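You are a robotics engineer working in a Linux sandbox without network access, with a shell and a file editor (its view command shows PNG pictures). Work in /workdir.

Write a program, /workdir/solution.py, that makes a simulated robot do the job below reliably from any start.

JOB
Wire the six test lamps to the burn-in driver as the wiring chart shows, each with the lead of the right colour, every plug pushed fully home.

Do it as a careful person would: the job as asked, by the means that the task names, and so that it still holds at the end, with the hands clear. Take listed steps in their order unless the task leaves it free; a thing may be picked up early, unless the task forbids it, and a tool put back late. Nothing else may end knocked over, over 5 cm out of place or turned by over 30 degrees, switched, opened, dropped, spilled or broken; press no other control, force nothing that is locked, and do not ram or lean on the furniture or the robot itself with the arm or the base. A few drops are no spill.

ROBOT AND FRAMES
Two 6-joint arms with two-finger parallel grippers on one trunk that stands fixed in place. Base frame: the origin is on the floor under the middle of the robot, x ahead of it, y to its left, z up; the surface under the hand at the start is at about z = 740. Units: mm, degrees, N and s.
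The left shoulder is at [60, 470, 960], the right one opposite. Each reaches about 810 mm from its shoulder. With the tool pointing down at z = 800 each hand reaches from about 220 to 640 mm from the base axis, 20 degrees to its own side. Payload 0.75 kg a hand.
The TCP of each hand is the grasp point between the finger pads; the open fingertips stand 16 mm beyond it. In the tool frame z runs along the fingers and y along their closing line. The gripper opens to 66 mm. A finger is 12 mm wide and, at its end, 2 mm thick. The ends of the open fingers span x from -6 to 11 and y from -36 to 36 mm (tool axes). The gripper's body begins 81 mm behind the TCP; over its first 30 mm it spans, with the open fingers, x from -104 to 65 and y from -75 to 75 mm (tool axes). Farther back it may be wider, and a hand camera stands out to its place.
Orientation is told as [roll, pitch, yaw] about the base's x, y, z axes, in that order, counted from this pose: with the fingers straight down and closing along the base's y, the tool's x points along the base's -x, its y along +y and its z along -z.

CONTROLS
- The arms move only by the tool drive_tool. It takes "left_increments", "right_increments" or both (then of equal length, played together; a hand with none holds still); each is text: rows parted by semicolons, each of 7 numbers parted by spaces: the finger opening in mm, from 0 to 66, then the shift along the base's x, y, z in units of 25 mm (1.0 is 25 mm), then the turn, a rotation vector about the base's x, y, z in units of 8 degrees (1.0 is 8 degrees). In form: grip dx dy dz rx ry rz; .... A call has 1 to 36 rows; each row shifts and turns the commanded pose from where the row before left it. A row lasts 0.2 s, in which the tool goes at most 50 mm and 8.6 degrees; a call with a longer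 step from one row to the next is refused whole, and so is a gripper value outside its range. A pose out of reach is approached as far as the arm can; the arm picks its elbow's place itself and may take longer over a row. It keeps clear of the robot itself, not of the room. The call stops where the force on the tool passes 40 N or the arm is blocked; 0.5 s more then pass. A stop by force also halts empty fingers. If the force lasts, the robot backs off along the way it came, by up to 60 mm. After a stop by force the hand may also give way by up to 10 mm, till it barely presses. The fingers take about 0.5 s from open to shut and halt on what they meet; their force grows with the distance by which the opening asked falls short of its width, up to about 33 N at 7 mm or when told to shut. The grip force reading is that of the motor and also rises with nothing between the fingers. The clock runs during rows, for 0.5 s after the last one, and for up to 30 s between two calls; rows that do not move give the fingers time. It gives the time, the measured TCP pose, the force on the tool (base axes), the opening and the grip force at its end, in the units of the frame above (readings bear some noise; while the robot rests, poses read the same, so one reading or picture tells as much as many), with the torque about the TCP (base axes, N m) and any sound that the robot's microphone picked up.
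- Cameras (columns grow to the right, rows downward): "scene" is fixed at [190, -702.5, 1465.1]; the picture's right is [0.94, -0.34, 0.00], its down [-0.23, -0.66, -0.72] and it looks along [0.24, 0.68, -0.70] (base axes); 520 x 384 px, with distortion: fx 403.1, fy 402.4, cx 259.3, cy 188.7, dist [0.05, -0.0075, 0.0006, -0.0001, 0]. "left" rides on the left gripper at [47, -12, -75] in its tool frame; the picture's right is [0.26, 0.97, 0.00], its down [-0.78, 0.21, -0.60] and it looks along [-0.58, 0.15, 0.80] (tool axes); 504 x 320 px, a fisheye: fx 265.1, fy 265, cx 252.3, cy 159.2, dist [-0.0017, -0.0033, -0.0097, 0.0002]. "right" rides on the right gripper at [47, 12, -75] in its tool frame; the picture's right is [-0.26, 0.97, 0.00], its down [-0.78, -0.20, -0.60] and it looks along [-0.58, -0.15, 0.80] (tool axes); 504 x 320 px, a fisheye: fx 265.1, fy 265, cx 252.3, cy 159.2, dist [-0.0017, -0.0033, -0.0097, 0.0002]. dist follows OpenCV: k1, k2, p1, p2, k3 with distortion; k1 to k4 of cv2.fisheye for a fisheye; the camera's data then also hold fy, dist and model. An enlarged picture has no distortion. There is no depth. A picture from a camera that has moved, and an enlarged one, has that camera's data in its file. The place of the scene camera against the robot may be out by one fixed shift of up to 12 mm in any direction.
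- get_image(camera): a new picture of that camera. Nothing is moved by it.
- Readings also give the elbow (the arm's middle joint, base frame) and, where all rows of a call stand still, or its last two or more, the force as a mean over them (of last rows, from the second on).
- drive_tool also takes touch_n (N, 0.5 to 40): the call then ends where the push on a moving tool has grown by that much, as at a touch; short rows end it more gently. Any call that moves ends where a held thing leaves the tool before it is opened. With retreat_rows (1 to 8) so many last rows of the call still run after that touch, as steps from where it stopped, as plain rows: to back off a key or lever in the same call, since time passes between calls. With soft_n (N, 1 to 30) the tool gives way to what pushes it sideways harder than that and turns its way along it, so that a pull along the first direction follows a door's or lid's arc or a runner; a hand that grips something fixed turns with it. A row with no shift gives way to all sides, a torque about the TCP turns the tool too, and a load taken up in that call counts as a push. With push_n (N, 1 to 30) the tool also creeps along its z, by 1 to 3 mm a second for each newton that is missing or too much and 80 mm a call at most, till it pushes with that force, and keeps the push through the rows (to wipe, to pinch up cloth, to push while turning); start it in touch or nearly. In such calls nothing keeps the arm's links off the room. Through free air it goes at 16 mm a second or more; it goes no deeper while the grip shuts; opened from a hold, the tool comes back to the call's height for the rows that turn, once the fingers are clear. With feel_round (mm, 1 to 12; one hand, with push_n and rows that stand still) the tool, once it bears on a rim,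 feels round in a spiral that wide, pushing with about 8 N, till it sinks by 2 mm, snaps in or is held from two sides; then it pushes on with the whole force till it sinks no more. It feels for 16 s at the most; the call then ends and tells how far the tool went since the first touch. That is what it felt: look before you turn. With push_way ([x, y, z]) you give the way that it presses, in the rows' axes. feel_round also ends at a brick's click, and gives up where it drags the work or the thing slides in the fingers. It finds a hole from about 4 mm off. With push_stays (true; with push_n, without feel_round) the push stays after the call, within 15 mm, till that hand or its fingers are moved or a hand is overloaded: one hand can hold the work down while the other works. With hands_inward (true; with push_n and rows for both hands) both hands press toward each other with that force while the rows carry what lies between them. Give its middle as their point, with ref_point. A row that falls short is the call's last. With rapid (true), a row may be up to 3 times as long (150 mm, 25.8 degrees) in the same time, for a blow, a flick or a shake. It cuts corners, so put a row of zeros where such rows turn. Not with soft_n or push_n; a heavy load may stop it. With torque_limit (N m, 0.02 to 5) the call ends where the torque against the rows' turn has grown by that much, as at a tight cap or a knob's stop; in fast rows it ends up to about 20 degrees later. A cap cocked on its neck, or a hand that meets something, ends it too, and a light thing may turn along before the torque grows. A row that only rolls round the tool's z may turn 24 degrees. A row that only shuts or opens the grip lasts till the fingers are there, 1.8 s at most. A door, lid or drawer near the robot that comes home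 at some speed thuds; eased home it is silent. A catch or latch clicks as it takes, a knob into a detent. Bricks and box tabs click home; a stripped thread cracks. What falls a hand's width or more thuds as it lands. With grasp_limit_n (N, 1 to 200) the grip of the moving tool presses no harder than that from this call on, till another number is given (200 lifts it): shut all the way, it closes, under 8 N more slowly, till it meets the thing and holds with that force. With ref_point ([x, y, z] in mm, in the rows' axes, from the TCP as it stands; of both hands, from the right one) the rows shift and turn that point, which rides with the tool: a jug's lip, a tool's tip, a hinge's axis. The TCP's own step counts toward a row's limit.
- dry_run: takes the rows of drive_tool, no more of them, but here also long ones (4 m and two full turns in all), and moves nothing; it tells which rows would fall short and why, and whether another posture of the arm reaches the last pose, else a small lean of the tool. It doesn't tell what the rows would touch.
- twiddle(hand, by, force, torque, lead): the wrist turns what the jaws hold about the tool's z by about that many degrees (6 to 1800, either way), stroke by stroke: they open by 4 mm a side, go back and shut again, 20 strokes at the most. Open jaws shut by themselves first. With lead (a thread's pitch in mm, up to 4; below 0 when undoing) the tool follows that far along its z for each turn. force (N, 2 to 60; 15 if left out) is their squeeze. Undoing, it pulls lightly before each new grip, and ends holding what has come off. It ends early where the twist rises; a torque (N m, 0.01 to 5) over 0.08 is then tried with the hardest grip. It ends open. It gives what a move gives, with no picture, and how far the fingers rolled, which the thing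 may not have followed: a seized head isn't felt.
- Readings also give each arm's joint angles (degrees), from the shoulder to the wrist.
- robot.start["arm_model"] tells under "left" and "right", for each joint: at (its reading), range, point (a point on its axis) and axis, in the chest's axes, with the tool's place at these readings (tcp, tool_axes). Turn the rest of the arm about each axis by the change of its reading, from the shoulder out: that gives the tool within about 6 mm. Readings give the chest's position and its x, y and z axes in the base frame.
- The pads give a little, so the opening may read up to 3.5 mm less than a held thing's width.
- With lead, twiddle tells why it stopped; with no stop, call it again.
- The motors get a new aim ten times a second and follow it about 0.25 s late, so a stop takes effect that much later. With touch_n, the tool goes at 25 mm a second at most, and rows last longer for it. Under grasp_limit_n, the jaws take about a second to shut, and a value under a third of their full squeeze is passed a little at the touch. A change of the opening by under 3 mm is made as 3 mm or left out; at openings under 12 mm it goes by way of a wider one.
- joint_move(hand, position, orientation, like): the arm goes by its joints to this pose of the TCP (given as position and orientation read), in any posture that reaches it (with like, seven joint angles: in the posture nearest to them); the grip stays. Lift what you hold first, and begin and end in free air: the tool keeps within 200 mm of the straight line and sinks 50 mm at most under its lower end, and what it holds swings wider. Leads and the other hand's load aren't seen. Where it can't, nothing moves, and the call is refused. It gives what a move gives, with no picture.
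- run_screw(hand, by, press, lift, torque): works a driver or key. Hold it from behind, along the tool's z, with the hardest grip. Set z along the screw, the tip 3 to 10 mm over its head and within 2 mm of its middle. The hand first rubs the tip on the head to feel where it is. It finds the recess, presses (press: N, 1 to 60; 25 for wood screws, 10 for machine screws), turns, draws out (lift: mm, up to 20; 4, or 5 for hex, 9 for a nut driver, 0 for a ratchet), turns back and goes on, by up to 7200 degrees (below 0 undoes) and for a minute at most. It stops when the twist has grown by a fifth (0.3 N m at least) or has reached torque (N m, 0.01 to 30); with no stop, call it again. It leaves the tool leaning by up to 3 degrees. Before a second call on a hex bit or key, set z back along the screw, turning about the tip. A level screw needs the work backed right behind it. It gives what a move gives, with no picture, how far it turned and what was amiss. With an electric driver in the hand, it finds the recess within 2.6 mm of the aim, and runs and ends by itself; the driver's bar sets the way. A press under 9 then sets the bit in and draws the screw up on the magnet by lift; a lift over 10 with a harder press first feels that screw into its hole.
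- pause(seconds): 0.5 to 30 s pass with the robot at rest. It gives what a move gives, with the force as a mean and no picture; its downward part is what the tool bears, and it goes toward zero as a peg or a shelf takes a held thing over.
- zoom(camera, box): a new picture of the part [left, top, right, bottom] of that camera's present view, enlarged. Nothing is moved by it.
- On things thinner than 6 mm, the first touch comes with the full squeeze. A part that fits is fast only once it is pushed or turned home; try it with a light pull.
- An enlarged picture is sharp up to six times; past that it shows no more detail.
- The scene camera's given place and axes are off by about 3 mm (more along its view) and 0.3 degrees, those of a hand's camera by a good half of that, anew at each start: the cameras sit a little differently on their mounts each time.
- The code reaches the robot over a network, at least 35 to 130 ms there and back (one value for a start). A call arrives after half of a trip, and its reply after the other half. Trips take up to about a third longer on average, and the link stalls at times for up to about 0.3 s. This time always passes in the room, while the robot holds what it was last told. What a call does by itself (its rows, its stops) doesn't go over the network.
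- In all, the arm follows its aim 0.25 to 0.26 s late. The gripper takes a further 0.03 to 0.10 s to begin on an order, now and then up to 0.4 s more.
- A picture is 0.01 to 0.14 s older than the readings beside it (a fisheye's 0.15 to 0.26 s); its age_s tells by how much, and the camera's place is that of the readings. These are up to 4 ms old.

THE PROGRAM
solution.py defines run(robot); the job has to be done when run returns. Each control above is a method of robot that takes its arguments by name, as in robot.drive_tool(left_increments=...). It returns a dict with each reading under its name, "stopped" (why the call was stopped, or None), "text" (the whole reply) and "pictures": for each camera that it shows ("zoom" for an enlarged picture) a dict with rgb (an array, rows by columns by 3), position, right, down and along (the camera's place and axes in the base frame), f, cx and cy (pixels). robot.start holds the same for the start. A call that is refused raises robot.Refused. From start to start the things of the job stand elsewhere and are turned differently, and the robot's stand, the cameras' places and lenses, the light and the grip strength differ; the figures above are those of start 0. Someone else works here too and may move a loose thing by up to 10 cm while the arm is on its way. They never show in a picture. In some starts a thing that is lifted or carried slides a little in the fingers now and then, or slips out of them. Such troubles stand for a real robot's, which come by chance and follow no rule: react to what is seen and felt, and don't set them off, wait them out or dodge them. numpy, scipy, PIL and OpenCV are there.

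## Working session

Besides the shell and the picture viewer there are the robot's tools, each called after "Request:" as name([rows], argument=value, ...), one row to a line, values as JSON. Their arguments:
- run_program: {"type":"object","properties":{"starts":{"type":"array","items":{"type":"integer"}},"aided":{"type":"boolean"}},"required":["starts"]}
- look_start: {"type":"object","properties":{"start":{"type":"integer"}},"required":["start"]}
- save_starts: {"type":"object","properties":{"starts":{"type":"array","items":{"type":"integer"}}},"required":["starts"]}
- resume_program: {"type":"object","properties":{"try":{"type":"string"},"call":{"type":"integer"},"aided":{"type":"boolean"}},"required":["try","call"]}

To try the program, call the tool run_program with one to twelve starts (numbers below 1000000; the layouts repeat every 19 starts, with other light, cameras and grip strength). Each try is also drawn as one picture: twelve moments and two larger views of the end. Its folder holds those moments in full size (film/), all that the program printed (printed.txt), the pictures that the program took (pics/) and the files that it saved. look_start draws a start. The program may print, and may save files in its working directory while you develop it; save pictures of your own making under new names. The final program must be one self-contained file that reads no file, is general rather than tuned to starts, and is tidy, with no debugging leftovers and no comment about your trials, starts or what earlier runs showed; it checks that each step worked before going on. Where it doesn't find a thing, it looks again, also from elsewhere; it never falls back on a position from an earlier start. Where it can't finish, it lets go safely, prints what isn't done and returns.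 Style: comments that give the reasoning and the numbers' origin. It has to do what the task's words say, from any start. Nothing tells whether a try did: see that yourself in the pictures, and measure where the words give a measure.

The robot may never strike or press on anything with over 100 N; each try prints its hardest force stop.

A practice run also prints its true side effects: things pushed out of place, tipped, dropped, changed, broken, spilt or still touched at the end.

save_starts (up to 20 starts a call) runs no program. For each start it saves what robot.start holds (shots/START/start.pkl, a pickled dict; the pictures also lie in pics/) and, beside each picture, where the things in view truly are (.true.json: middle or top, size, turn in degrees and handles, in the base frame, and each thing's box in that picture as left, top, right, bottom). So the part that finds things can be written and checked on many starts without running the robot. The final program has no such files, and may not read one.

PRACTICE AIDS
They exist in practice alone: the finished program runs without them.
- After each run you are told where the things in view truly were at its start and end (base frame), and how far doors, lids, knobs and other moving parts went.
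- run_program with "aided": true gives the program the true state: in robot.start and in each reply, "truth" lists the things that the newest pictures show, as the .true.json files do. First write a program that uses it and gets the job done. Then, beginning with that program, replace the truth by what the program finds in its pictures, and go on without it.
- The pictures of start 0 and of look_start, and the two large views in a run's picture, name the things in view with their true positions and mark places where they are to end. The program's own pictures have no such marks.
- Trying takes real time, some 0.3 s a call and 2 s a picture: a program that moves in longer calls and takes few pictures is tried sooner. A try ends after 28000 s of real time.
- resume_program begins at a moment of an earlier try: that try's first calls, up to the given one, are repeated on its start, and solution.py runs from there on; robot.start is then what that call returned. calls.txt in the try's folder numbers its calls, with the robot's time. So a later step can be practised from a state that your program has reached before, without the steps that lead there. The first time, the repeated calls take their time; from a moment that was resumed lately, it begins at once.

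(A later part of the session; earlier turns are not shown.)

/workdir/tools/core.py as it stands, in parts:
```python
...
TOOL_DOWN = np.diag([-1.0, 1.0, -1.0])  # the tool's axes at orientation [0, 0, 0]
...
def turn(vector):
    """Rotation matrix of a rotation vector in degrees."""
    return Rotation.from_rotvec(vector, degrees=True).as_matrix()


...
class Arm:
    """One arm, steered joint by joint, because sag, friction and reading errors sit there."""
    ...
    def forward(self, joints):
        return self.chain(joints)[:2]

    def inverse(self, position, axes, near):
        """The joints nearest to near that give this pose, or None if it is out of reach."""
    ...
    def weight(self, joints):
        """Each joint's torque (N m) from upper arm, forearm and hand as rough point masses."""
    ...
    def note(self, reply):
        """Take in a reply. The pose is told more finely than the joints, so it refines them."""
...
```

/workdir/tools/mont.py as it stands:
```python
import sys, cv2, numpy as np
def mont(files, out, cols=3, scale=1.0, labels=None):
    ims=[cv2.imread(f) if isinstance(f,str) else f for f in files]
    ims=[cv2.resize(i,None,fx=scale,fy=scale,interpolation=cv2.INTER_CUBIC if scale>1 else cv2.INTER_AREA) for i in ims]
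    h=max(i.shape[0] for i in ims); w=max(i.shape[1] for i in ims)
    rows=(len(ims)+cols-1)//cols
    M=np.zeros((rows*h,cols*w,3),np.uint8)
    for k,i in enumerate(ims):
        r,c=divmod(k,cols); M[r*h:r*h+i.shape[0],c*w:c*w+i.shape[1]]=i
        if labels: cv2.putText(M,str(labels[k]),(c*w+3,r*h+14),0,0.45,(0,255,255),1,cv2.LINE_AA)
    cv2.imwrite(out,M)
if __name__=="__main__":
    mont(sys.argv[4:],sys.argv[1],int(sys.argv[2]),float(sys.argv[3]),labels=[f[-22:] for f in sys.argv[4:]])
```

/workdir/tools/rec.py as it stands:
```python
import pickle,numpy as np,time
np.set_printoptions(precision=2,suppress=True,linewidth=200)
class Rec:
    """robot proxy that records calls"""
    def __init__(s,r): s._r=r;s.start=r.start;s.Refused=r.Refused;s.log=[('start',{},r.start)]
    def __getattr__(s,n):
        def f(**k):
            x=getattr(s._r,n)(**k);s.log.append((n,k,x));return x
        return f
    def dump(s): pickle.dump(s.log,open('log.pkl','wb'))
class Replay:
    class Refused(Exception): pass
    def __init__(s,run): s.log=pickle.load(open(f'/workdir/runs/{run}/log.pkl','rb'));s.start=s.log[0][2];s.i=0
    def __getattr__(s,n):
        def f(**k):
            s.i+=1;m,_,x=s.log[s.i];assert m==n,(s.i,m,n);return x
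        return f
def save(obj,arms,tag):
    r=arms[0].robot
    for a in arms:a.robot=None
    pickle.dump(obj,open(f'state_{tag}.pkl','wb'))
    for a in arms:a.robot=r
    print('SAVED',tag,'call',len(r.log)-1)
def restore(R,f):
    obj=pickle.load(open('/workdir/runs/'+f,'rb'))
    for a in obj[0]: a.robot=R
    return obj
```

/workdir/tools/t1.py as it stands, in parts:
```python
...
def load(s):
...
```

Request:
run_program(starts=[0,1,4], aided=true)

```text
start 0: the program ran to its end; ended at 1014 s after 713 calls; force stops 0; side effects: none; picture: runs/023_start0/film.png
truly, at the start (base frame, mm): red lead middle [332.0, 166.0, 745.0]; red plug middle [446.0, 146.0, 747.0], turned -117.0 degrees; red plug middle [445.0, 91.0, 747.0], turned -116.0 degrees; yellow lead middle [291.0, 231.0, 744.0]; yellow plug middle [430.0, 257.0, 747.0], turned -90.0 degrees; yellow plug middle [395.0, 195.0, 747.0], turned -84.0 degrees; blue lead middle [348.0, 21.0, 743.0]; blue plug middle [473.0, 45.0, 747.0], turned -93.0 degrees; blue plug middle [470.0, -15.0, 747.0], turned -93.0 degrees; white lead middle [271.0, -367.0, 743.0]; white plug middle [387.0, -314.0, 747.0], turned -79.0 degrees; white plug middle [398.0, -373.0, 747.0], turned -79.0 degrees; green lead middle [358.0, -130.0, 743.0]; green plug middle [483.0, -102.0, 747.0], turned -91.0 degrees; green plug middle [480.0, -163.0, 747.0], turned -92.0 degrees; black lead middle [276.0, -220.0, 760.0]
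truly, at the end (base frame, mm): red lead middle [430.0, 136.0, 762.0]; red plug middle [517.0, 220.0, 785.0], turned 91.0 degrees; red plug middle [515.0, 51.0, 748.0], turned 36.0 degrees; yellow lead middle [398.0, 81.0, 764.0]; yellow plug middle [516.0, 140.0, 786.0], turned -90.0 degrees; blue lead middle [430.0, 135.0, 773.0]; blue plug middle [517.0, 300.0, 785.0], turned -90.0 degrees; white lead middle [373.0, -327.0, 752.0]; white plug middle [515.0, -320.0, 785.0], turned -90.0 degrees; green lead middle [401.0, -165.0, 752.0]; black lead middle [397.0, -188.0, 760.0]; black plug middle [517.0, -240.0, 785.0], turned -90.0 degrees; red filter middle [410.0, 661.0, 746.0], turned -90.0 degrees; spot reflector middle [505.0, 661.0, 757.0], turned -90.0 degrees; blue filter middle [410.0, 743.0, 746.0], turned -90.0 degrees; spot reflector middle [505.0, 743.0, 757.0], turned -90.0 degrees
plug has slid too far in the fingers
IF:0.07(16.1,-4.9) 
#318 t450 green F r (482,-160,0) c0.1 p15 o-2.0 d(0.2,0.9,4.4) h0.77(1.8,-0.7,-0.6)4 the plug has slid too far in the fingers
IF:0.08(16.8,-4.9) 
#335 t475 yellow C l (428,256,48) c0.1 p25 o-0.9 d(-0.3,-0.6,0.2) h0.95(0.8,1.3,-0.2)5 b(-0.4,0.1) F7:6.3 F18:1.7 F0:2.2 F23:-2.6! 
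#356 t508 black D r (400,-253,-18) c0.0 p20 o-0.1 d(0.1,-0.1,-0.1) h0.72(1.5,-0.5,-1.2)3 b(0.4,-0.0) F7:5.1 F18:-0.2 F0:-0.2 F23:-3.6! 
#377 t539 blue A l (465,57,10) c0.8 p25 o-1.7 d(0.3,-0.5,1.5) h0.79(-0.8,1.5,0.3)2 b(0.8,-2.0) F7:6.7 F18:2.1 F0:2.9 F23:-2.4! no loose red plug was found for socket 1

#428 t609 green F r (480,-159,2) c0.1 p15 o-1.2 d(2.1,2.0,2.6) h0.75(1.5,-0.7,-0.9)2 the plug has slid too far in the fingers
IF:0.07(17.2,-5.2) 
#444 t633 green F r (478,-159,2) c0.1 p15 o-0.4 d(1.3,1.8,5.1) h0.69(1.8,-1.1,-1.9)4 the plug has slid too far in the fingers
IF:0.06(16.7,-5.3) 
#460 t657 black 6 r (461,-182,4) c0.2 p20 o-1.0 d(2.3,0.7,2.4) h0.73(2.7,-0.7,-1.7)5 b(-0.4,1.3) F7:4.5 F18:0.9 F0:1.3 F23:-4.2! no loose red plug was found for socket 1

#512 t728 white 4 r (450,-259,18) c0.7 p15 o0.1 d(0.6,-0.3,-0.4) h0.73(1.6,-0.8,-2.5)5 the plug has slid too far in the fingers
I4:0.12(9.3,3.9) 
#528 t751 green F r (476,-160,6) c0.1 p15 o-1.0 d(0.5,-1.6,0.2) h0.82(2.3,-0.7,-0.2)5 the plug has slid too far in the fingers
IF:0.07(17.3,-5.9) 
#544 t775 white 4 r (449,-259,16) c0.7 p15 o-0.9 d(-1.3,-0.7,1.0) h0.72(2.6,-1.1,-1.7)7 the plug has slid too far in the fingers
I4:0.12(9.3,4.2) no loose green plug was found for socket F

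#594 t846 white 4 r (453,-256,12) c0.7 p15 o-1.3 d(-0.3,-1.2,-0.8) h0.72(1.4,-0.6,-2.4)5 the plug has slid too far in the fingers
I4:0.12(9.6,4.1) no loose red plug was found for socket 1

#642 t913 white 4 r (454,-259,10) c0.7 p15 o-1.6 d(-1.2,-1.8,1.0) h0.74(3.0,-0.9,-1.7)7 the plug has slid too far in the fingers
I4:0.12(9.4,4.3) 
#658 t937 white 4 r (457,-259,10) c0.6 p15 o-1.3 d(-0.6,-0.6,-0.4) h0.72(1.5,-0.8,-2.0)6 the plug has slid too far in the fingers
I4:0.12(9.1,4.1) 
#674 t961 white 4 r (458,-259,8) c0.6 p15 o-0.9 d(0.1,-0.1,1.8) h0.71(2.4,-0.6,-1.7)6 the plug has slid too far in the fingers
I4:0.12(9.7,4.8) IF:0.07(16.9,-5.4) IE:1.08(-1.0,0.1) ID:0.67(0.4,0.2) I6:0.78(1.6,0.1) I5:0.73(0.6,-0.3) I4:0.12(9.1,4.0) I3:0.63(0.4,0.8) I2:0.87(-0.9,1.5) I1:0.11(-9.2,-3.6) IC:0.99(-0.1,1.4) IB:1.01(0.2,1.6) IA:0.93(0.3,1.6) Not done: no plug is home in 1, 4, F.
t 1014.4 calls 714 heard [] snaps 9

start 1: the program ran to its end; ended at 1027 s after 732 calls; force stops 0; side effects: none; picture: runs/023_start1/film.png
truly, at the start (base frame, mm): red lead middle [294.0, 73.0, 743.0]; red plug middle [402.0, 140.0, 747.0], turned -72.0 degrees; red plug middle [421.0, 84.0, 747.0], turned -72.0 degrees; yellow lead middle [302.0, 297.0, 743.0]; yellow plug middle [420.0, 249.0, 747.0], turned -126.0 degrees; yellow plug middle [385.0, 200.0, 747.0], turned -126.0 degrees; blue lead middle [368.0, 59.0, 747.0]; blue plug middle [493.0, 43.0, 747.0], turned -112.0 degrees; blue plug middle [471.0, -13.0, 747.0], turned -112.0 degrees; white lead middle [362.0, -363.0, 743.0]; white plug middle [480.0, -318.0, 747.0], turned -83.0 degrees; white plug middle [488.0, -378.0, 747.0], turned -83.0 degrees; green lead middle [332.0, -132.0, 743.0]; green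 plug middle [456.0, -103.0, 747.0], turned -90.0 degrees; green plug middle [455.0, -163.0, 747.0], turned -90.0 degrees; black lead middle [327.0, -273.0, 743.0]
truly, at the end (base frame, mm): red lead middle [400.0, 143.0, 755.0]; red plug middle [516.0, 220.0, 785.0], turned -90.0 degrees; red plug middle [462.0, 58.0, 752.0], turned 167.0 degrees; yellow lead middle [419.0, 74.0, 758.0]; yellow plug middle [516.0, 139.0, 785.0], turned -88.0 degrees; yellow plug middle [516.0, 11.0, 784.0], turned -94.0 degrees; blue lead middle [384.0, 181.0, 755.0]; blue plug middle [510.0, 296.0, 782.0], turned -81.0 degrees; blue plug middle [454.0, 11.0, 748.0], turned -138.0 degrees; white lead middle [404.0, -184.0, 756.0]; white plug middle [516.0, -71.0, 785.0], turned -89.0 degrees; white plug middle [480.0, -352.0, 747.0], turned -147.0 degrees; green lead middle [420.0, -252.0, 764.0]; green plug middle [517.0, -110.0, 785.0], turned -89.0 degrees; green plug middle [517.0, -400.0, 785.0], turned -90.0 degrees; black lead middle [398.0, -183.0, 760.0]
inf p10 the white plug lies out of reach

#441 t611 white E l (482,-376,-58) cinf p10 the white plug lies out of reach

#447 t617 green F r (460,-175,2) c0.1 p15 o-1.6 d(2.4,2.1,2.9) h0.76(6.9,-0.6,-1.8)7 the plug has slid too far in the fingers
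IF:0.15(-12.3,17.7) 
#463 t639 white E l (480,-367,-58) cinf p10 the white plug lies out of reach

#465 t642 green F r (488,-179,32) c0.3 p20 o1.2 d(2.6,-0.4,6.6) h0.67(1.3,-0.5,-0.7)0 b(-0.4,-0.9) F7:6.7 F18:1.5 F0:2.3 F23:-3.5 F0:-2.7 F28:-7.4 F0:-6.5 F33:-8.0 F0:-6.9 IF:0.76(-1.4,1.4) F18:-2.1! IF:0.84(1.5,0.7) no loose blue plug was found for socket A

#538 t746 red 1 l (440,63,0) c0.6 p30 o-1.3 d(1.4,-3.8,7.3) the fingers closed to 3.1 mm, which is no plug

#550 t765 blue 3 l (422,23,-66) c2.2 p30 o-2.7 d(-0.3,0.3,1.1) h0.68(-8.3,0.7,-0.9)0 b(1.4,1.2) F7:4.7 F18:3.7 F0:4.0 F23:3.5 F0:3.9 F28:3.7 F0:3.9 F33:3.7 F0:3.9 I3:0.19(9.1,5.0) 
#580 t819 red 1 l (464,51,-36) c0.7 p25 o-3.0 d(2.2,-0.8,2.8) h0.73(-9.2,1.1,-0.9)-3 b(1.1,-0.3) F7:6.0 F18:6.0 F0:6.1 F23:6.0 F0:6.5 F28:6.0 F0:6.6 h0.82(-1.3,0.3,-0.2)-6 b(1.1,-1.1) F7:6.7 F18:13.3 F0:13.4 h0.84(0.5,-0.2,0.2)9 the plug has slid too far in the fingers
I1:0.11(2.2,4.7) 
#619 t877 white E l (479,-365,-58) cinf p10 the white plug lies out of reach
no loose blue plug was found for socket 3

#656 t927 red 1 l (453,56,-24) c0.7 p25 o-1.0 d(1.9,-1.1,6.2) h0.45(2.1,2.8,-1.7)-25 the plug does not lie in the fingers as it should
I1:0.12(1.9,4.6) 
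#672 t949 red 1 l (467,53,2) c0.9 p30 the red plug is no longer where it was seen

#676 t954 red 1 l (466,54,2) c0.9 p30 the red plug is no longer where it was seen

#681 t962 white E l (479,-365,-58) cinf p10 the white plug lies out of reach

#683 t963 white E l (479,-365,-58) cinf p10 the white plug lies out of reach

#686 t969 blue A l (464,5,-46) c0.6 p25 o-2.6 d(-0.5,-1.6,7.7) the fingers do not get down beside the blue plug

#696 t983 red 1 l (470,54,4) c0.9 p30 the red plug is no longer where it was seen

#700 t988 red 1 l (470,54,4) c0.9 p30 the red plug is no longer where it was seen

#705 t996 white E l (480,-365,-58) cinf p10 the white plug lies out of reach

#707 t997 white E l (479,-365,-58) cinf p10 the white plug lies out of reach
IF:0.83(1.3,0.5) IE:0.08(4.4,0.9) ID:0.69(0.9,0.3) I6:0.63(2.6,0.8) I5:0.76(0.3,-0.3) I4:0.78(0.1,-0.3) I3:0.14(9.8,4.8) I2:0.88(-0.1,0.3) I1:0.11(2.5,4.8) IC:0.64(-0.5,-0.2) IB:0.94(-2.3,0.4) IA:0.31(-7.6,-4.8) Not done: no plug is home in 1, 3, A, E.
t 1026.5 calls 733 heard [] snaps 8

start 4: the program ran to its end; ended at 1166 s after 799 calls; force stops 1, the hardest at 46 N; side effects: none; picture: runs/023_start4/film.png
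truly, at the start (base frame, mm): red lead middle [318.0, 196.0, 745.0]; red plug middle [434.0, 167.0, 747.0], turned -125.0 degrees; red plug middle [418.0, 107.0, 747.0], turned -124.0 degrees; yellow lead middle [324.0, 213.0, 744.0]; yellow plug middle [434.0, 279.0, 747.0], turned -75.0 degrees; yellow plug middle [444.0, 232.0, 747.0], turned -62.0 degrees; blue lead middle [274.0, -38.0, 743.0]; blue plug middle [390.0, 20.0, 747.0], turned -73.0 degrees; blue plug middle [395.0, -24.0, 747.0], turned -70.0 degrees; white lead middle [331.0, -401.0, 745.0]; white plug middle [433.0, -325.0, 747.0], turned 134.0 degrees; white plug middle [438.0, -373.0, 748.0], turned 89.0 degrees; green lead middle [349.0, -112.0, 743.0]; green plug middle [470.0, -76.0, 747.0], turned -82.0 degrees; green plug middle [474.0, -135.0, 747.0], turned -90.0 degrees; black lead middle [297.0, -259.0, 743.0]
truly, at the end (base frame, mm): red lead middle [413.0, 36.0, 756.0]; red plug middle [490.0, 158.0, 749.0], turned -31.0 degrees; red plug middle [516.0, 50.0, 784.0], turned -93.0 degrees; yellow lead middle [419.0, 58.0, 764.0]; yellow plug middle [516.0, 139.0, 785.0], turned -88.0 degrees; yellow plug middle [516.0, 11.0, 784.0], turned -94.0 degrees; blue lead middle [392.0, 174.0, 747.0]; blue plug middle [510.0, 297.0, 779.0], turned -83.0 degrees; blue plug middle [461.0, 3.0, 747.0], turned -136.0 degrees; white lead middle [435.0, -195.0, 772.0]; white plug middle [515.0, -71.0, 786.0], turned 90.0 degrees; white plug middle [517.0, -320.0, 785.0], turned 90.0 degrees; green lead middle [419.0, -255.0, 763.0]; green plug middle [516.0, -111.0, 785.0], turned -87.0 degrees; green plug middle [516.0, -399.0, 784.0], turned -92.0 degrees; black lead middle [396.0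, -193.0, 752.0]
:-1.1! ID:0.68(-0.0,0.1) 
#444 t651 black 6 r (454,-165,12) c0.2 p20 o4.5 d(-0.2,-0.1,4.0) h0.71(4.1,-1.4,-2.2)7 b(-0.0,0.1) F7:5.1 F18:0.7 F0:1.1 F23:-7.1 F0:-3.8 STOP the right arm stopped: stopped in row 3 (right hand): the force on the tool passed its limit at 46 N (the readings are from after the stop); the commanded pose is now the measured one
I6:0.42(-10.1,2.4) F18:8.1 STOP the right arm stopped: stopped in row 3 (right hand): the held thing left the tool; the commanded pose is now the measured one
no loose black plug was found for socket 6

#512 t746 white E r (458,-358,-4) c0.3 p10 o0.6 d(0.7,-0.8,-0.2) h0.80(-0.5,-0.2,1.4)6 the plug has slid too far in the fingers
IE:0.06(4.7,-3.9) 
#528 t768 white 4 r (439,-299,30) c0.9 p15 o0.4 d(-1.1,-0.6,2.2) h0.67(1.6,-0.9,-1.7)4 b(-0.2,1.8) F7:4.0 F18:-0.4 F0:-0.3 F23:-4.1! 
#548 t798 blue 3 l (463,6,-42) cinf p10 TURN left 30 (435.7,-22.8,751.0) o-1.7 d(2.3,-3.2,5.5) the fingers do not get down beside the blue plug
no loose blue plug was found for socket A

#594 t864 blue 3 l (463,6,-42) cinf p10 TURN left 30 (435.7,-22.7,751.0) o0.5 d(3.8,-3.5,9.6) the fingers do not get down beside the blue plug

#605 t882 red B l (487,150,62) cinf p10 the red plug lies out of reach

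#607 t884 red B l (488,150,62) cinf p10 the red plug lies out of reach

#610 t889 white E r (451,-326,-72) c0.0 p20 o-0.6 d(1.0,0.8,3.2) h0.88(-0.7,-0.5,0.0)0 b(-0.9,-0.8) F7:6.1 F18:-1.1! 
#628 t918 blue 3 l (462,7,-42) cinf p10 TURN left 30 (435.7,-23.0,751.0) o0.2 d(4.2,-2.8,9.9) the fingers do not get down beside the blue plug

#640 t940 blue 3 l (461,8,-42) cinf p10 TURN left 30 (434.7,-22.8,751.0) o0.7 d(5.5,-2.5,10.0) the fingers do not get down beside the blue plug
no loose black plug was found for socket 6
no loose blue plug was found for socket A

#721 t1057 red B l (487,150,62) cinf p10 the red plug lies out of reach

#724 t1063 blue 3 l (461,9,-42) cinf p10 TURN left 30 (435.7,-22.4,751.0) o0.9 d(3.3,-3.5,8.5) the fingers do not get down beside the blue plug
no loose blue plug was found for socket A

#771 t1130 red B l (488,150,62) cinf p10 the red plug lies out of reach

#773 t1132 red B l (488,150,62) cinf p10 the red plug lies out of reach
IF:0.76(-0.4,0.6) IE:1.04(-0.3,0.0) ID:0.69(0.7,-0.2) I6:0.33(-2.3,3.1) I5:0.66(0.3,-0.5) I4:0.66(-0.5,-0.7) I3:0.10(7.4,4.6) I2:0.81(0.3,1.3) I1:0.73(-0.7,1.6) IC:0.75(0.7,0.3) IB:0.06(5.1,4.0) IA:0.32(-8.4,-2.0) Not done: no plug is home in 3, 6, A, B.
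t 1165.6 calls 800 heard [] snaps 8
```

```bash
cd /workdir && for s in 0 1 4; do grep -v '^$' runs/023_start$s/printed.txt | grep -v chart | head -n 26 | cut -c1-230; echo; done
```

```text
left (527.3,0.5,734.3) 1:5.6 2:4.1 C:3.0 A:2.9 B:2.7 4:1.3 5:1.0 3:0.8 t 38.1
right (531.3,0.5,743.2) 3:5.3 6:4.5 2:3.7 5:3.3 4:2.8 F:2.8 E:2.4 D:2.3 1:1.0 B:0.7 C:0.6 t 80.9
{'1': (445, 96), 'B': (446, 152), '2': (427, 8), 'C': (425, 257), '3': (472, -8), 'A': (474, 51), '5': (485, -97), 'F': (482, -157), '4': (391, -310), 'E': (402, -369), '6': (398, -215), 'D': (395, -266)}
#92 t124 green 5 r (485,-97,-2) c0.3 p30 o0.4 d(0.3,1.4,1.8) h0.59(2.0,-0.9,-1.5)3 b(0.0,-0.1) F7:4.0 F18:-2.2! 
#110 t147 blue 3 r (471,-8,0) c1.7 p35 o-1.3 d(0.8,0.7,0.9) h0.68(-3.4,-1.2,-1.2)2 b(-0.3,0.2) F7:4.8 F18:1.8 F0:2.1 F23:0.6 F0:0.5 F28:0.3 F0:0.8 F33:0.4 F0:0.7 I3:0.60(-1.8,0.4) F18:-1.2! I3:0.66(1.7,0.9) 
#147 t204 blue A l (469,44,-2) c0.7 p25 o-1.5 d(1.5,-6.3,13.0) the fingers do not get down beside the blue plug
#157 t216 blue A l (463,60,12) c0.8 p20 o-2.0 d(-0.8,-1.3,5.0) h0.80(0.9,1.7,-1.0)6 the plug has slid too far in the fingers
IA:0.13(20.5,13.8) 
#174 t242 white E r (404,-369,12) c0.6 p10 o0.7 d(-0.0,0.1,-0.7) h0.84(1.9,-0.6,-1.5)6 the plug has slid too far in the fingers
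IE:0.06(4.1,-1.9) 
#190 t263 white E r (402,-372,16) c0.6 p10 o0.3 d(-1.1,-0.5,1.1) h0.74(2.3,-0.5,-2.6)5 b(0.2,0.1) F7:5.3 F18:0.3 F0:0.9 F23:-6.3 F0:-4.6 F28:-7.2! 
#227 t315 yellow 2 l (391,195,6) c0.8 p25 o-0.6 d(-0.1,-2.2,0.8) h0.89(-0.3,1.7,0.5)4 b(-0.6,0.7) F7:5.8 F18:-1.0! 
#246 t343 white 4 r (440,-268,16) c0.8 p15 o-1.0 d(0.1,0.2,0.9) h0.70(2.0,-0.9,-2.4)6 the plug has slid too far in the fingers
I4:0.12(9.4,4.1) 
#262 t367 white 4 r (445,-264,18) c0.7 p15 o-0.7 d(-0.6,-0.7,1.8) h0.71(1.5,-0.8,-1.6)7 the plug has slid too far in the fingers
I4:0.12(9.3,4.4) 
#281 t396 red B l (445,113,6) c0.0 p20 o-1.4 d(0.3,-0.7,0.9) h0.92(1.8,1.6,-0.6)5 b(-0.5,-0.4) F7:5.1 F18:0.5 F0:0.8 F23:-3.4! 
#302 t427 green F r (483,-159,0) c0.1 p15 o-2.5 d(-0.2,-0.0,-0.1) h0.85(1.8,-0.7,-0.9)5 the plug has slid too far in the fingers
IF:0.07(16.1,-4.9) 
#318 t450 green F r (482,-160,0) c0.1 p15 o-2.0 d(0.2,0.9,4.4) h0.77(1.8,-0.7,-0.6)4 the plug has slid too far in the fingers
IF:0.08(16.8,-4.9) 
#335 t475 yellow C l (428,256,48) c0.1 p25 o-0.9 d(-0.3,-0.6,0.2) h0.95(0.8,1.3,-0.2)5 b(-0.4,0.1) F7:6.3 F18:1.7 F0:2.2 F23:-2.6! 
#356 t508 black D r (400,-253,-18) c0.0 p20 o-0.1 d(0.1,-0.1,-0.1) h0.72(1.5,-0.5,-1.2)3 b(0.4,-0.0) F7:5.1 F18:-0.2 F0:-0.2 F23:-3.6! 
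#377 t539 blue A l (465,57,10) c0.8 p25 o-1.7 d(0.3,-0.5,1.5) h0.79(-0.8,1.5,0.3)2 b(0.8,-2.0) F7:6.7 F18:2.1 F0:2.9 F23:-2.4! no loose red plug was found for socket 1
#428 t609 green F r (480,-159,2) c0.1 p15 o-1.2 d(2.1,2.0,2.6) h0.75(1.5,-0.7,-0.9)2 the plug has slid too far in the fingers
IF:0.07(17.2,-5.2) 

left (538.9,-0.1,740.5) 1:4.4 2:3.7 C:3.3 A:3.0 B:2.3 3:1.3 5:1.1 4:0.8 6:0.5 t 37.3
right (538.2,-1.5,737.2) 3:4.7 6:4.6 5:3.8 4:3.4 2:3.2 F:2.9 E:2.6 D:2.5 1:0.8 t 78.8
{'1': (431, 71), 'B': (439, 217), '2': (438, 6), 'C': (428, 246), '3': (478, -25), 'A': (502, 30), '5': (461, -116), 'F': (427, -411), '4': (481, -330), 'E': (487, -391), '6': (436, -216), 'D': (455, -273)}
#88 t114 green 5 r (461,-116,-2) c0.2 p25 o-1.1 d(0.1,0.8,0.2) h0.69(1.5,-0.6,-0.8)3 b(-0.6,-0.0) F7:4.0 F18:-2.6! 
#106 t137 blue 3 l (478,-25,-22) c2.8 p35 o-2.7 d(0.4,-2.2,2.0) h0.68(-8.1,1.3,-0.9)1 b(0.2,0.8) F7:8.2 F18:6.3 F0:6.5 F23:6.3 F0:6.6 h0.74(0.3,-0.1,0.0)0 b(0.1,0.6) F7:6.3 F18:5.9 F0:6.7 h0.73(0.2,0.1,-0.2)0 b(-0.0,3.1) F7:7.9 F1
no loose blue plug was found for socket 3
#204 t276 black 6 r (436,-215,18) c0.3 p15 o-0.6 d(-1.4,-1.6,-0.1) h0.73(1.0,-0.5,-1.4)3 b(-0.4,0.2) F7:5.1 F18:0.7 F0:1.2 F23:-4.4! 
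#225 t307 blue A l (504,40,0) c1.5 p30 o-2.7 d(0.3,-1.5,1.2) h0.82(-9.6,1.4,0.2)2 b(0.2,-1.9) F7:5.2 F18:4.7 F0:5.4 F23:4.6 F0:5.1 F28:4.4 F0:5.1 F33:4.5 F0:5.1 IA:0.34(-7.5,-4.2) no loose blue plug was found for socket A
#296 t406 yellow 2 l (392,198,-36) c2.0 p15 o-1.4 d(-0.1,-0.0,-0.0) h0.90(2.0,1.4,-0.8)5 the plug has slid too far in the fingers
I2:0.15(5.8,-3.5) 
#313 t434 white 4 r (480,-331,6) c0.6 p15 o-1.3 d(-0.5,-0.8,-0.3) h0.69(2.3,-0.3,-1.7)11 the plug has slid too far in the fingers
I4:0.12(9.4,4.7) 
#329 t457 white 4 r (487,-334,-20) c0.4 p20 o-0.4 d(-1.6,0.1,2.9) h0.78(-0.3,0.3,-0.6)0 b(-1.1,-0.4) F7:6.1 F18:-0.8! 
#348 t485 yellow C l (424,242,22) c0.1 p25 o-0.7 d(0.1,-0.3,-0.9) h0.93(1.3,1.0,-1.0)3 b(0.0,0.9) F7:6.1 F18:1.7 F0:1.7 F23:-2.3! 
#368 t512 yellow 2 l (465,199,42) c1.0 p30 o5.7 d(0.3,-0.7,3.5) h0.78(0.4,1.0,-0.8)0 b(1.6,-0.0) F7:5.0 F18:-0.9! 
#392 t545 red B l (411,138,22) c0.0 p20 o-0.6 d(0.8,-0.3,0.4) h0.87(0.8,1.6,-1.0)3 b(0.0,0.5) F7:4.4 F18:-1.8! 
#410 t569 red 1 l (433,79,20) c0.7 p30 o-2.9 d(4.3,-5.9,12.2) the fingers do not get down beside the red plug
#421 t586 black D r (458,-273,-12) c0.1 p20 o-1.2 d(-0.7,0.0,-0.1) h0.71(0.9,-0.7,-1.3)2 b(-0.5,0.1) F7:4.5 F18:-2.6! 
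#439 t610 white E l (482,-376,-58) cinf p10 the white plug lies out of reach
#441 t611 white E l (482,-376,-58) cinf p10 the white plug lies out of reach
#447 t617 green F r (460,-175,2) c0.1 p15 o-1.6 d(2.4,2.1,2.9) h0.76(6.9,-0.6,-1.8)7 the plug has slid too far in the fingers
IF:0.15(-12.3,17.7) 
#463 t639 white E l (480,-367,-58) cinf p10 the white plug lies out of reach
#465 t642 green F r (488,-179,32) c0.3 p20 o1.2 d(2.6,-0.4,6.6) h0.67(1.3,-0.5,-0.7)0 b(-0.4,-0.9) F7:6.7 F18:1.5 F0:2.3 F23:-3.5 F0:-2.7 F28:-7.4 F0:-6.5 F33:-8.0 F0:-6.9 IF:0.76(-1.4,1.4) F18:-2.1! IF:0.84(1.5,0.7) no loose blue
#538 t746 red 1 l (440,63,0) c0.6 p30 o-1.3 d(1.4,-3.8,7.3) the fingers closed to 3.1 mm, which is no plug
#550 t765 blue 3 l (422,23,-66) c2.2 p30 o-2.7 d(-0.3,0.3,1.1) h0.68(-8.3,0.7,-0.9)0 b(1.4,1.2) F7:4.7 F18:3.7 F0:4.0 F23:3.5 F0:3.9 F28:3.7 F0:3.9 F33:3.7 F0:3.9 I3:0.19(9.1,5.0) 

left (523.9,-0.9,744.0) 1:5.9 2:4.0 C:3.6 A:3.2 B:2.7 4:1.4 5:1.1 3:0.8 6:0.5 t 37.8
right (529.8,1.0,742.3) 3:5.4 6:4.6 4:3.4 5:3.3 2:2.9 F:2.8 E:2.6 D:2.5 1:1.0 C:0.5 t 79.6
{'1': (417, 112), 'B': (431, 173), '2': (442, 224), 'C': (433, 271), '3': (395, -18), 'A': (428, 292), '5': (476, -129), 'F': (436, -395), '4': (430, -64), 'E': (444, -368), '6': (412, -183), 'D': (421, -241)}
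#92 t120 white 4 r (438,-320,44) c0.8 p15 o1.5 d(-0.0,-0.6,-1.2) h0.74(2.1,-0.7,-1.5)5 the plug has slid too far in the fingers
I4:0.12(9.8,4.4) 
#109 t150 red 1 l (414,99,-34) c0.6 p20 o-1.0 d(-0.8,1.0,-0.7) h0.83(2.8,1.3,-2.4)3 b(0.4,0.4) F7:5.5 F18:0.9 F0:0.8 F23:-5.1! 
#129 t180 yellow C l (423,262,48) c0.1 p25 o5.7 d(-0.6,-1.0,1.0) h0.87(2.1,1.2,-1.4)3 b(0.2,0.4) F7:4.1 F18:-2.6! 
#161 t222 blue A l (384,13,16) c0.7 p20 o0.9 d(-0.9,-0.4,1.4) h0.77(3.0,1.5,-2.8)5 b(0.1,-0.9) F7:4.7 F18:0.8 F0:1.2 F23:-5.4 F0:-5.0 F28:-9.4 F0:-7.0 STOP the left arm stopped: stopped in row 6 (left hand): the held thing left th
IA:0.57(-7.1,-1.2) F18:4.7 F0:5.7 F23:1.2 F0:2.6 F28:-6.4 F0:-5.7 F33:-8.5 F0:-7.5 IA:0.88(-7.2,0.3) 
#205 t288 blue 3 l (402,-13,-60) cinf p10 TURN left 25 (442.8,-24.4,751.0) o-2.4 d(-0.9,-0.8,1.0) 
#219 t316 blue 3 l (459,-19,-38) cinf p10 TURN left 35 (417.8,-27.5,751.0) o-2.4 d(0.5,-0.4,1.3) 
#232 t344 yellow 2 l (450,230,66) c0.8 p25 o-0.1 d(0.3,1.0,0.5) h0.87(2.9,1.1,-2.1)5 b(1.4,0.0) F7:5.1 F18:-0.1 F0:-0.0 F23:-6.4! 
#252 t375 red B l (486,152,64) cinf p10 the red plug lies out of reach
#254 t377 red B l (486,151,64) cinf p10 the red plug lies out of reach
#257 t383 black D r (422,-241,20) c0.3 p10 o-1.4 d(1.1,1.5,-1.3) h0.62(1.6,-1.0,-1.5)3 the plug has slid too far in the fingers
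ID:0.15(17.4,-15.2) 
#273 t405 black D r (421,-240,26) c0.3 p10 o-1.2 d(-1.0,-0.3,1.0) h0.58(3.1,-1.3,-2.6)6 the plug has slid too far in the fingers
ID:0.07(4.5,-3.4) 
#289 t429 white E r (456,-356,-4) c0.3 p10 o-0.7 d(-0.2,0.6,-1.4) h0.73(-0.2,-0.2,1.4)6 the plug has slid too far in the fingers
IE:0.16(21.2,-1.0) 
#305 t450 white E r (456,-357,-4) c0.3 p10 o-0.2 d(-0.2,0.3,3.1) h0.74(0.7,-0.4,0.4)3 the plug has slid too far in the fingers
IE:0.06(3.9,-3.6) 
#333 t484 green F r (475,-128,2) c0.1 p20 o0.1 d(-0.4,-0.1,0.2) h0.75(2.4,-1.2,-1.3)4 b(0.5,-1.0) F7:5.9 F18:0.8 F0:0.7 F23:-4.6! 
#353 t513 black 6 r (413,-182,30) c0.4 p15 o0.1 d(1.0,0.0,1.7) h0.73(1.7,-1.1,-0.5)6 the plug has slid too far in the fingers
I6:0.10(-0.3,-12.0) 
#369 t536 green 5 r (422,-114,56) c0.4 p20 o-0.0 d(0.6,-0.8,1.4) h0.70(4.5,-1.3,-1.4)4 b(-1.1,1.7) F7:6.2 F18:1.1 F0:1.3 F23:-5.0 F0:-4.6 F28:-8.8! 
```

```bash
cd /workdir && cat > /tmp/a.py <<'E'
import sys; sys.path.insert(0,'/workdir/tools')
from core import *
from rec import *
from mont import mont
SY=dict(zip('ABC123456DEF',[300,220,140,50,10,-30,-70,-110,-150,-240,-320,-400]))
ims=[];lab=[]
for run,calls in(('023_start0',(227,281,400)),('023_start1',(368,439,676)),('023_start4',(252,548,205))):
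    R=Replay(run);L=R.log;T={n:[] for n in SY}
    for i,(n,k,x) in enumerate(L):
        for t in x.get('truth') or []:
            if 'plug' in t['name'] and t['centre'][0]>508 and abs(t['centre'][2]-785)<7:
                for s,y in SY.items():
                    if abs(t['centre'][1]-y)<6:
                        e='%d'%(t['centre'][0]-500)
                        if not T[s] or T[s][-1][1]!=e:T[s].append((i,e))
    print(run,'snaps',[i for i,(n,k,x) in enumerate(L) if 'heard' in x])
    for s in T:print('  ',s,' '.join('%d:%s'%e for e in T[s]))
    for c in calls:
        while L[c][0]!='get_image':c-=1
        ims.append(np.uint8(list(L[c][2]['pictures'].values())[0]['rgb'])[::-1,::-1,::-1]);lab.append(f'{run} {c}')
a=Arm(R,'right');print(a.limits)
mont(ims,'tmp/m.png',3,1,lab)
E
python3 /tmp/a.py
```

```text
023_start0 snaps [104, 138, 206, 239, 295, 349, 370, 391, 474]
   A 389:13 390:12 391:17
   B 292:9 293:13 295:17
   C 347:12 349:16
   1 
   2 238:10 239:17 242:16
   3 121:10 122:13 124:14 138:17
   4 
   5 103:11 104:16
   6 593:16
   D 
   E 201:9 202:12 204:14 206:16 251:15
   F 
023_start1 snaps [100, 218, 341, 362, 380, 404, 433, 493]
   A 236:10
   B 403:11 404:16
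   C 359:9 360:13 362:17 380:16
   1 591:9
   2 379:11 380:16
   3 119:9 562:10 563:11 566:10 569:11 570:10
   4 339:9 340:10 341:16
   5 99:10 100:17 455:16 481:17
   6 215:9 216:13 218:17 522:16
   D 581:16
   E 
   F 477:11 479:12 481:14 493:17
023_start4 snaps [123, 141, 246, 347, 385, 436, 542, 622]
   A 173:11 178:10 189:11 190:10
   B 
   C 140:10 141:16
   1 121:12 123:16
   2 244:12 246:17 398:16
   3 
   4 539:10 540:13 541:12 542:15
   5 381:12 382:11 383:15 385:17 545:16
   6 456:11 457:10 459:9 460:10
   D 
   E 620:9 621:10 622:17
   F 344:9 345:14 346:13 347:16
[[-175. -104.    2. -175. -105. -175.]
 [ 175.   70.  178.  175.  126.  175.]]
```

View /workdir/tmp/m.png

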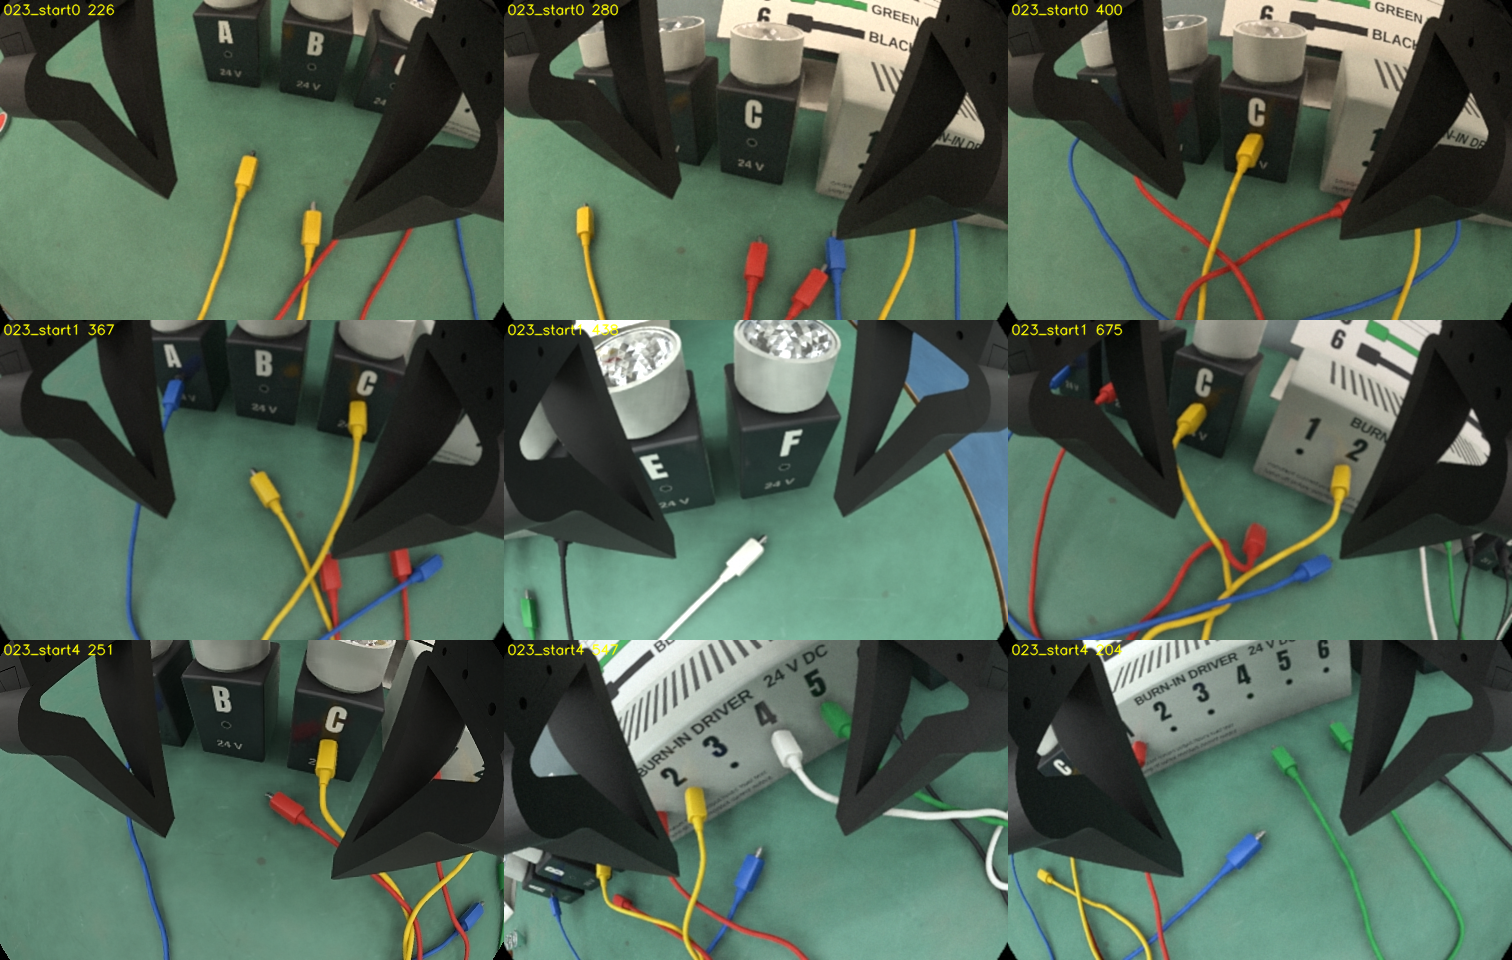

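```bash
cd /workdir && cat > tools/an7.py <<'E'
import sys; sys.path.insert(0,'/workdir/tools')
from core import *
from rec import *
import os
def series(run,hand):
    R=Replay(run);a=Arm(R,hand);out=[];cmd=None
    for i,(n,k,x) in enumerate(R.log[1:],1):
        q0=a.read_joints
        if n=='joint_move' and k['hand']==hand:
            cmd=[np.array(k['position']),Rotation.from_euler('xyz',k['orientation'],degrees=True).as_matrix()@TOOL_DOWN];a.note(x);continue
        elif n=='drive_tool' and hand+'_increments' in k:
            a.note(x)
            if x['stopped']: cmd=None
            if cmd is None: continue
            C=[cmd];still=0
            for r in k[hand+'_increments'].split(';'):
                v=np.array(r.split(),float);cmd=[cmd[0]+25*v[1:4],turn(8*v[4:])@cmd[1]]
                if np.abs(v[1:]).max()>0:C.append(cmd)
                else: still+=1
        else: continue
        q=a.read_joints;p=a.forward(q)[0]
        if len(C)<4 or (v[0]==0 and p[0]>500) or (v[0]==25) or v[0]==22: continue
        qc=a.inverse(*C[-1],q);qp=a.inverse(*C[-2],q)
        out.append((qc-q,qc-qp,a.weight(q),q,np.full(6,still),np.full(6,v[0])))
    return np.array(out)
if __name__=='__main__':
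  D={(r,h):series(r,h) for r in sys.argv[1:] for h in('left','right')};pickle.dump(D,open('tmp/lag.pkl','wb'))
  for j in range(6):
    print('joint',j)
    for k,o in D.items():
        s=''
        for sg in(-1,1):
            m=(o[:,1,j]*sg>0.03);d=o[m,0,j];W=o[m,2,j];W0=[0,12,4.5,0,0.3,0][j];A=np.c_[np.ones(len(d)),W-W0]
            w=np.ones(len(d))
            for _ in range(10):c=np.linalg.lstsq(A*w[:,None],d*w,rcond=1e-3)[0];r=d-A@c;w=1/np.sqrt(1+(r/.1)**2)
            s+='   n%3d %5.2f %+.3f*W mad %.2f'%(len(d),*c,np.median(abs(r)))
        print('  ',k[0][-2:],k[1][0],s)
E
python3 tools/an7.py 023_start0 023_start1 023_start4
```

```text
joint 0
   t0 l    n 42 -0.15 +0.000*W mad 0.06   n 52  0.23 +0.000*W mad 0.07
   t0 r    n 51 -0.22 +0.000*W mad 0.08   n 98  0.09 +0.000*W mad 0.07
   t1 l    n 49 -0.23 +0.000*W mad 0.09   n 72  0.04 +0.000*W mad 0.08
   t1 r    n 48 -0.29 +0.000*W mad 0.09   n 66  0.06 +0.000*W mad 0.09
   t4 l    n 65 -0.27 +0.000*W mad 0.17   n 58  0.10 +0.000*W mad 0.15
   t4 r    n 69 -0.19 +0.000*W mad 0.10   n 89  0.19 +0.000*W mad 0.10
joint 1
   t0 l    n 37 -2.78 -0.153*W mad 0.10   n 56 -0.44 -0.019*W mad 0.09
   t0 r    n 66 -2.71 -0.181*W mad 0.08   n103 -0.40 -0.075*W mad 0.11
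   t1 l    n 59 -2.61 -0.175*W mad 0.11   n 77 -0.18 -0.064*W mad 0.10
   t1 r    n 53 -2.61 -0.183*W mad 0.11   n 77 -0.20 -0.108*W mad 0.09
   t4 l    n 59 -3.80 -0.205*W mad 0.23   n 77 -0.64 +0.063*W mad 0.38
   t4 r    n 66 -3.53 -0.299*W mad 0.39   n113 -0.37 -0.091*W mad 0.16
joint 2
   t0 l    n 51 -0.65 +0.247*W mad 0.13   n 50  0.26 -0.099*W mad 0.20
   t0 r    n 79 -0.85 -0.096*W mad 0.20   n 77  0.19 -0.006*W mad 0.14
   t1 l    n 67 -1.04 +0.104*W mad 0.14   n 66 -0.05 -0.082*W mad 0.15
   t1 r    n 67 -0.84 -0.039*W mad 0.14   n 65 -0.08 -0.142*W mad 0.12
   t4 l    n 70 -0.17 +0.165*W mad 0.38   n 67  0.39 -0.213*W mad 0.25
   t4 r    n 98 -0.87 +0.149*W mad 0.25   n 78  0.24 -0.581*W mad 0.29
joint 3
   t0 l    n 65 -0.06 -0.804*W mad 0.13   n 33  0.23 -0.779*W mad 0.20
   t0 r    n 96 -0.21 -0.466*W mad 0.16   n 66  0.07 +0.134*W mad 0.12
   t1 l    n 79 -0.09 -0.283*W mad 0.14   n 48  0.25 -0.320*W mad 0.14
   t1 r    n 69 -0.09 -0.444*W mad 0.11   n 53  0.21 -0.479*W mad 0.14
   t4 l    n 77  0.16 -1.639*W mad 0.20   n 54  0.40 -1.483*W mad 0.18
   t4 r    n 97 -0.19 -0.702*W mad 0.18   n 79  0.17 -0.619*W mad 0.17
joint 4
   t0 l    n 46 -0.47 -0.342*W mad 0.18   n 57 -0.11 -0.535*W mad 0.11
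   t0 r    n101 -0.21 -0.307*W mad 0.17   n 66  0.00 -1.362*W mad 0.16
   t1 l    n 64 -0.17 -0.278*W mad 0.19   n 74  0.28 -0.462*W mad 0.12
   t1 r    n 60 -0.35 -0.498*W mad 0.12   n 72  0.01 -0.790*W mad 0.13
   t4 l    n 57 -0.68 -1.016*W mad 0.27   n 81 -0.28 -0.776*W mad 0.33
   t4 r    n 79 -0.52 -0.448*W mad 0.20   n 97 -0.02 -0.883*W mad 0.20
joint 5
   t0 l    n 43 -0.17 +0.000*W mad 0.13   n 59  0.14 -0.000*W mad 0.16
   t0 r    n 55 -0.12 -0.000*W mad 0.19   n115  0.35 +0.000*W mad 0.18
   t1 l    n 53 -0.30 +0.000*W mad 0.24   n 80 -0.12 -0.000*W mad 0.24
   t1 r    n 54 -0.43 +0.000*W mad 0.15   n 69  0.01 +0.000*W mad 0.19
   t4 l    n 71 -0.55 -0.000*W mad 0.40   n 66  0.12 +0.000*W mad 0.34
   t4 r    n 80 -0.06 -0.000*W mad 0.19   n 94  0.28 +0.000*W mad 0.30
```

```bash
cd /workdir && cat > /tmp/a.py <<'E'
import sys; sys.path.insert(0,'/workdir/tools')
from rec import *
D=pickle.load(open('tmp/lag.pkl','rb'))
LAG=np.array([0.17,1.12,0.47,0.15,0.2,0.17]);SAG=np.array([0,.125,.08,.5,.5,0])
for k,o in D.items():
    W=o[:,2];L=np.tile(LAG,(len(o),1));L[:,1]*=0.4+0.05*W[:,1]
    r=o[:,0]-np.sign(o[:,1])*L+SAG*W;r[abs(o[:,1])<.03]=np.nan
    print(k)
    for i in range(0,len(o)-10,20):
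        s=slice(i,i+20);print('  ',i,np.nanmedian(r[s],0),'up %.2f down %.2f'%(np.nanmedian(r[s,1][o[s,1,1]<0]),np.nanmedian(r[s,1][o[s,1,1]>0])))
L=Replay('023_start4').log
print([(i,list(k)[0][:4]) for i,(n,k,x) in enumerate(L) if x.get('stopped')])
E
python3 /tmp/a.py 2>/dev/null
```

```text
('023_start0', 'left')
   0 [-0.   -0.14  0.14  0.14 -0.09 -0.06] up -0.29 down -0.05
   20 [ 0.09 -0.11  0.3   0.03 -0.24  0.08] up -0.21 down -0.06
   40 [ 0.03 -0.11  0.15  0.02 -0.09  0.  ] up -0.24 down -0.09
   60 [ 0.09 -0.12  0.19 -0.01 -0.18  0.05] up -0.18 down -0.08
   80 [-0.01 -0.1   0.14  0.14 -0.16 -0.06] up -0.26 down 0.00
('023_start0', 'right')
   0 [-0.01 -0.13  0.26 -0.01 -0.13  0.12] up -0.15 down -0.10
   20 [-0.05  0.03  0.07 -0.04 -0.14  0.08] up -0.04 down 0.14
   40 [-0.02  0.04 -0.01 -0.02 -0.07  0.04] up -0.02 down 0.04
   60 [-0.05 -0.07  0.07  0.11  0.1  -0.09] up -0.07 down -0.03
   80 [-0.08 -0.03 -0.05 -0.04  0.13  0.01] up -0.02 down -0.03
   100 [-0.1   0.1  -0.17 -0.19  0.2   0.12] up -0.10 down 0.19
   120 [-0.1  -0.05 -0.08 -0.15  0.24  0.21] up -0.12 down -0.04
   140 [-0.09 -0.12 -0.18 -0.22  0.47  0.37] up -0.22 down -0.03
   160 [-0.15 -0.2   0.   -0.22  0.44  0.27] up -0.31 down -0.13
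('023_start1', 'left')
   0 [ 0.02  0.06  0.12 -0.04 -0.07  0.08] up -0.18 down 0.12
   20 [-0.01  0.03 -0.03 -0.01  0.07  0.03] up 0.01 down 0.17
   40 [-0.15  0.11 -0.16 -0.08  0.26 -0.14] up -0.07 down 0.18
   60 [-0.14  0.14 -0.22  0.18  0.22 -0.34] up 0.04 down 0.20
   80 [-0.07  0.1  -0.23  0.07  0.31 -0.12] up -0.02 down 0.16
   100 [-0.18  0.06 -0.25  0.26  0.23 -0.51] up 0.01 down 0.39
   120 [-0.27  0.32 -0.51  0.2   0.24 -0.53] up 0.26 down 0.33
('023_start1', 'right')
   0 [-0.04  0.05 -0.01  0.13  0.08 -0.06] up -0.09 down 0.09
   20 [-0.04  0.05 -0.14  0.03  0.05 -0.1 ] up -0.16 down 0.17
   40 [-0.08 -0.01 -0.08  0.02  0.   -0.16] up -0.07 down 0.22
   60 [-0.17  0.19 -0.1   0.04 -0.09 -0.24] up 0.08 down 0.22
   80 [-0.2   0.19 -0.14  0.16 -0.08 -0.4 ] up 0.08 down 0.32
   100 [-0.23  0.23 -0.18  0.11  0.02 -0.52] up 0.16 down 0.34
   120 [-0.13  0.29 -0.4  -0.    0.11 -0.15] up 0.25 down 0.43
('023_start4', 'left')
   0 [ 0.04 -0.11  0.24  0.   -0.03  0.04] up -0.25 down -0.07
   20 [ 0.1  -0.08  0.25  0.   -0.21  0.24] up -0.15 down -0.07
   40 [-0.02 -0.04  0.23 -0.05 -0.17  0.01] up -0.12 down 0.00
   60 [-0.15 -1.13  1.08  0.3  -0.39 -0.35] up -1.20 down -1.08
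   80 [-0.45 -1.    0.95  0.45 -0.43 -0.78] up -1.06 down -0.85
   100 [-0.31 -1.06  1.35  0.53 -0.62 -0.73] up -1.17 down -1.04
   120 [-0.38 -0.94  0.94  0.47 -0.23 -0.83] up -1.07 down -0.83
('023_start4', 'right')
   0 [ 0.01 -0.08  0.14 -0.03 -0.16  0.02] up -0.17 down -0.04
   20 [ 0.11 -0.09  0.22 -0.13 -0.06  0.15] up -0.33 down -0.05
   40 [ 0.18 -0.98  0.79 -0.56 -0.33  0.68] up -1.01 down -0.96
   60 [ 0.18 -0.89  0.79 -0.41 -0.43  0.51] up -1.09 down -0.80
   80 [ 0.13 -0.61  0.29 -0.36 -0.13  0.45] up -0.81 down -0.60
   100 [-0.03  0.01  0.01  0.12  0.02 -0.09] up -0.04 down 0.04
   120 [-0.06  0.03 -0.06  0.04  0.08  0.08] up -0.09 down 0.10
   140 [-0.09  0.02 -0.15 -0.02  0.2  -0.06] up -0.00 down 0.04
   160 [-0.06  0.13 -0.28  0.1   0.14  0.12] up -0.08 down 0.17
[(179, 'left'), (426, 'righ'), (460, 'righ'), (471, 'righ')]
```

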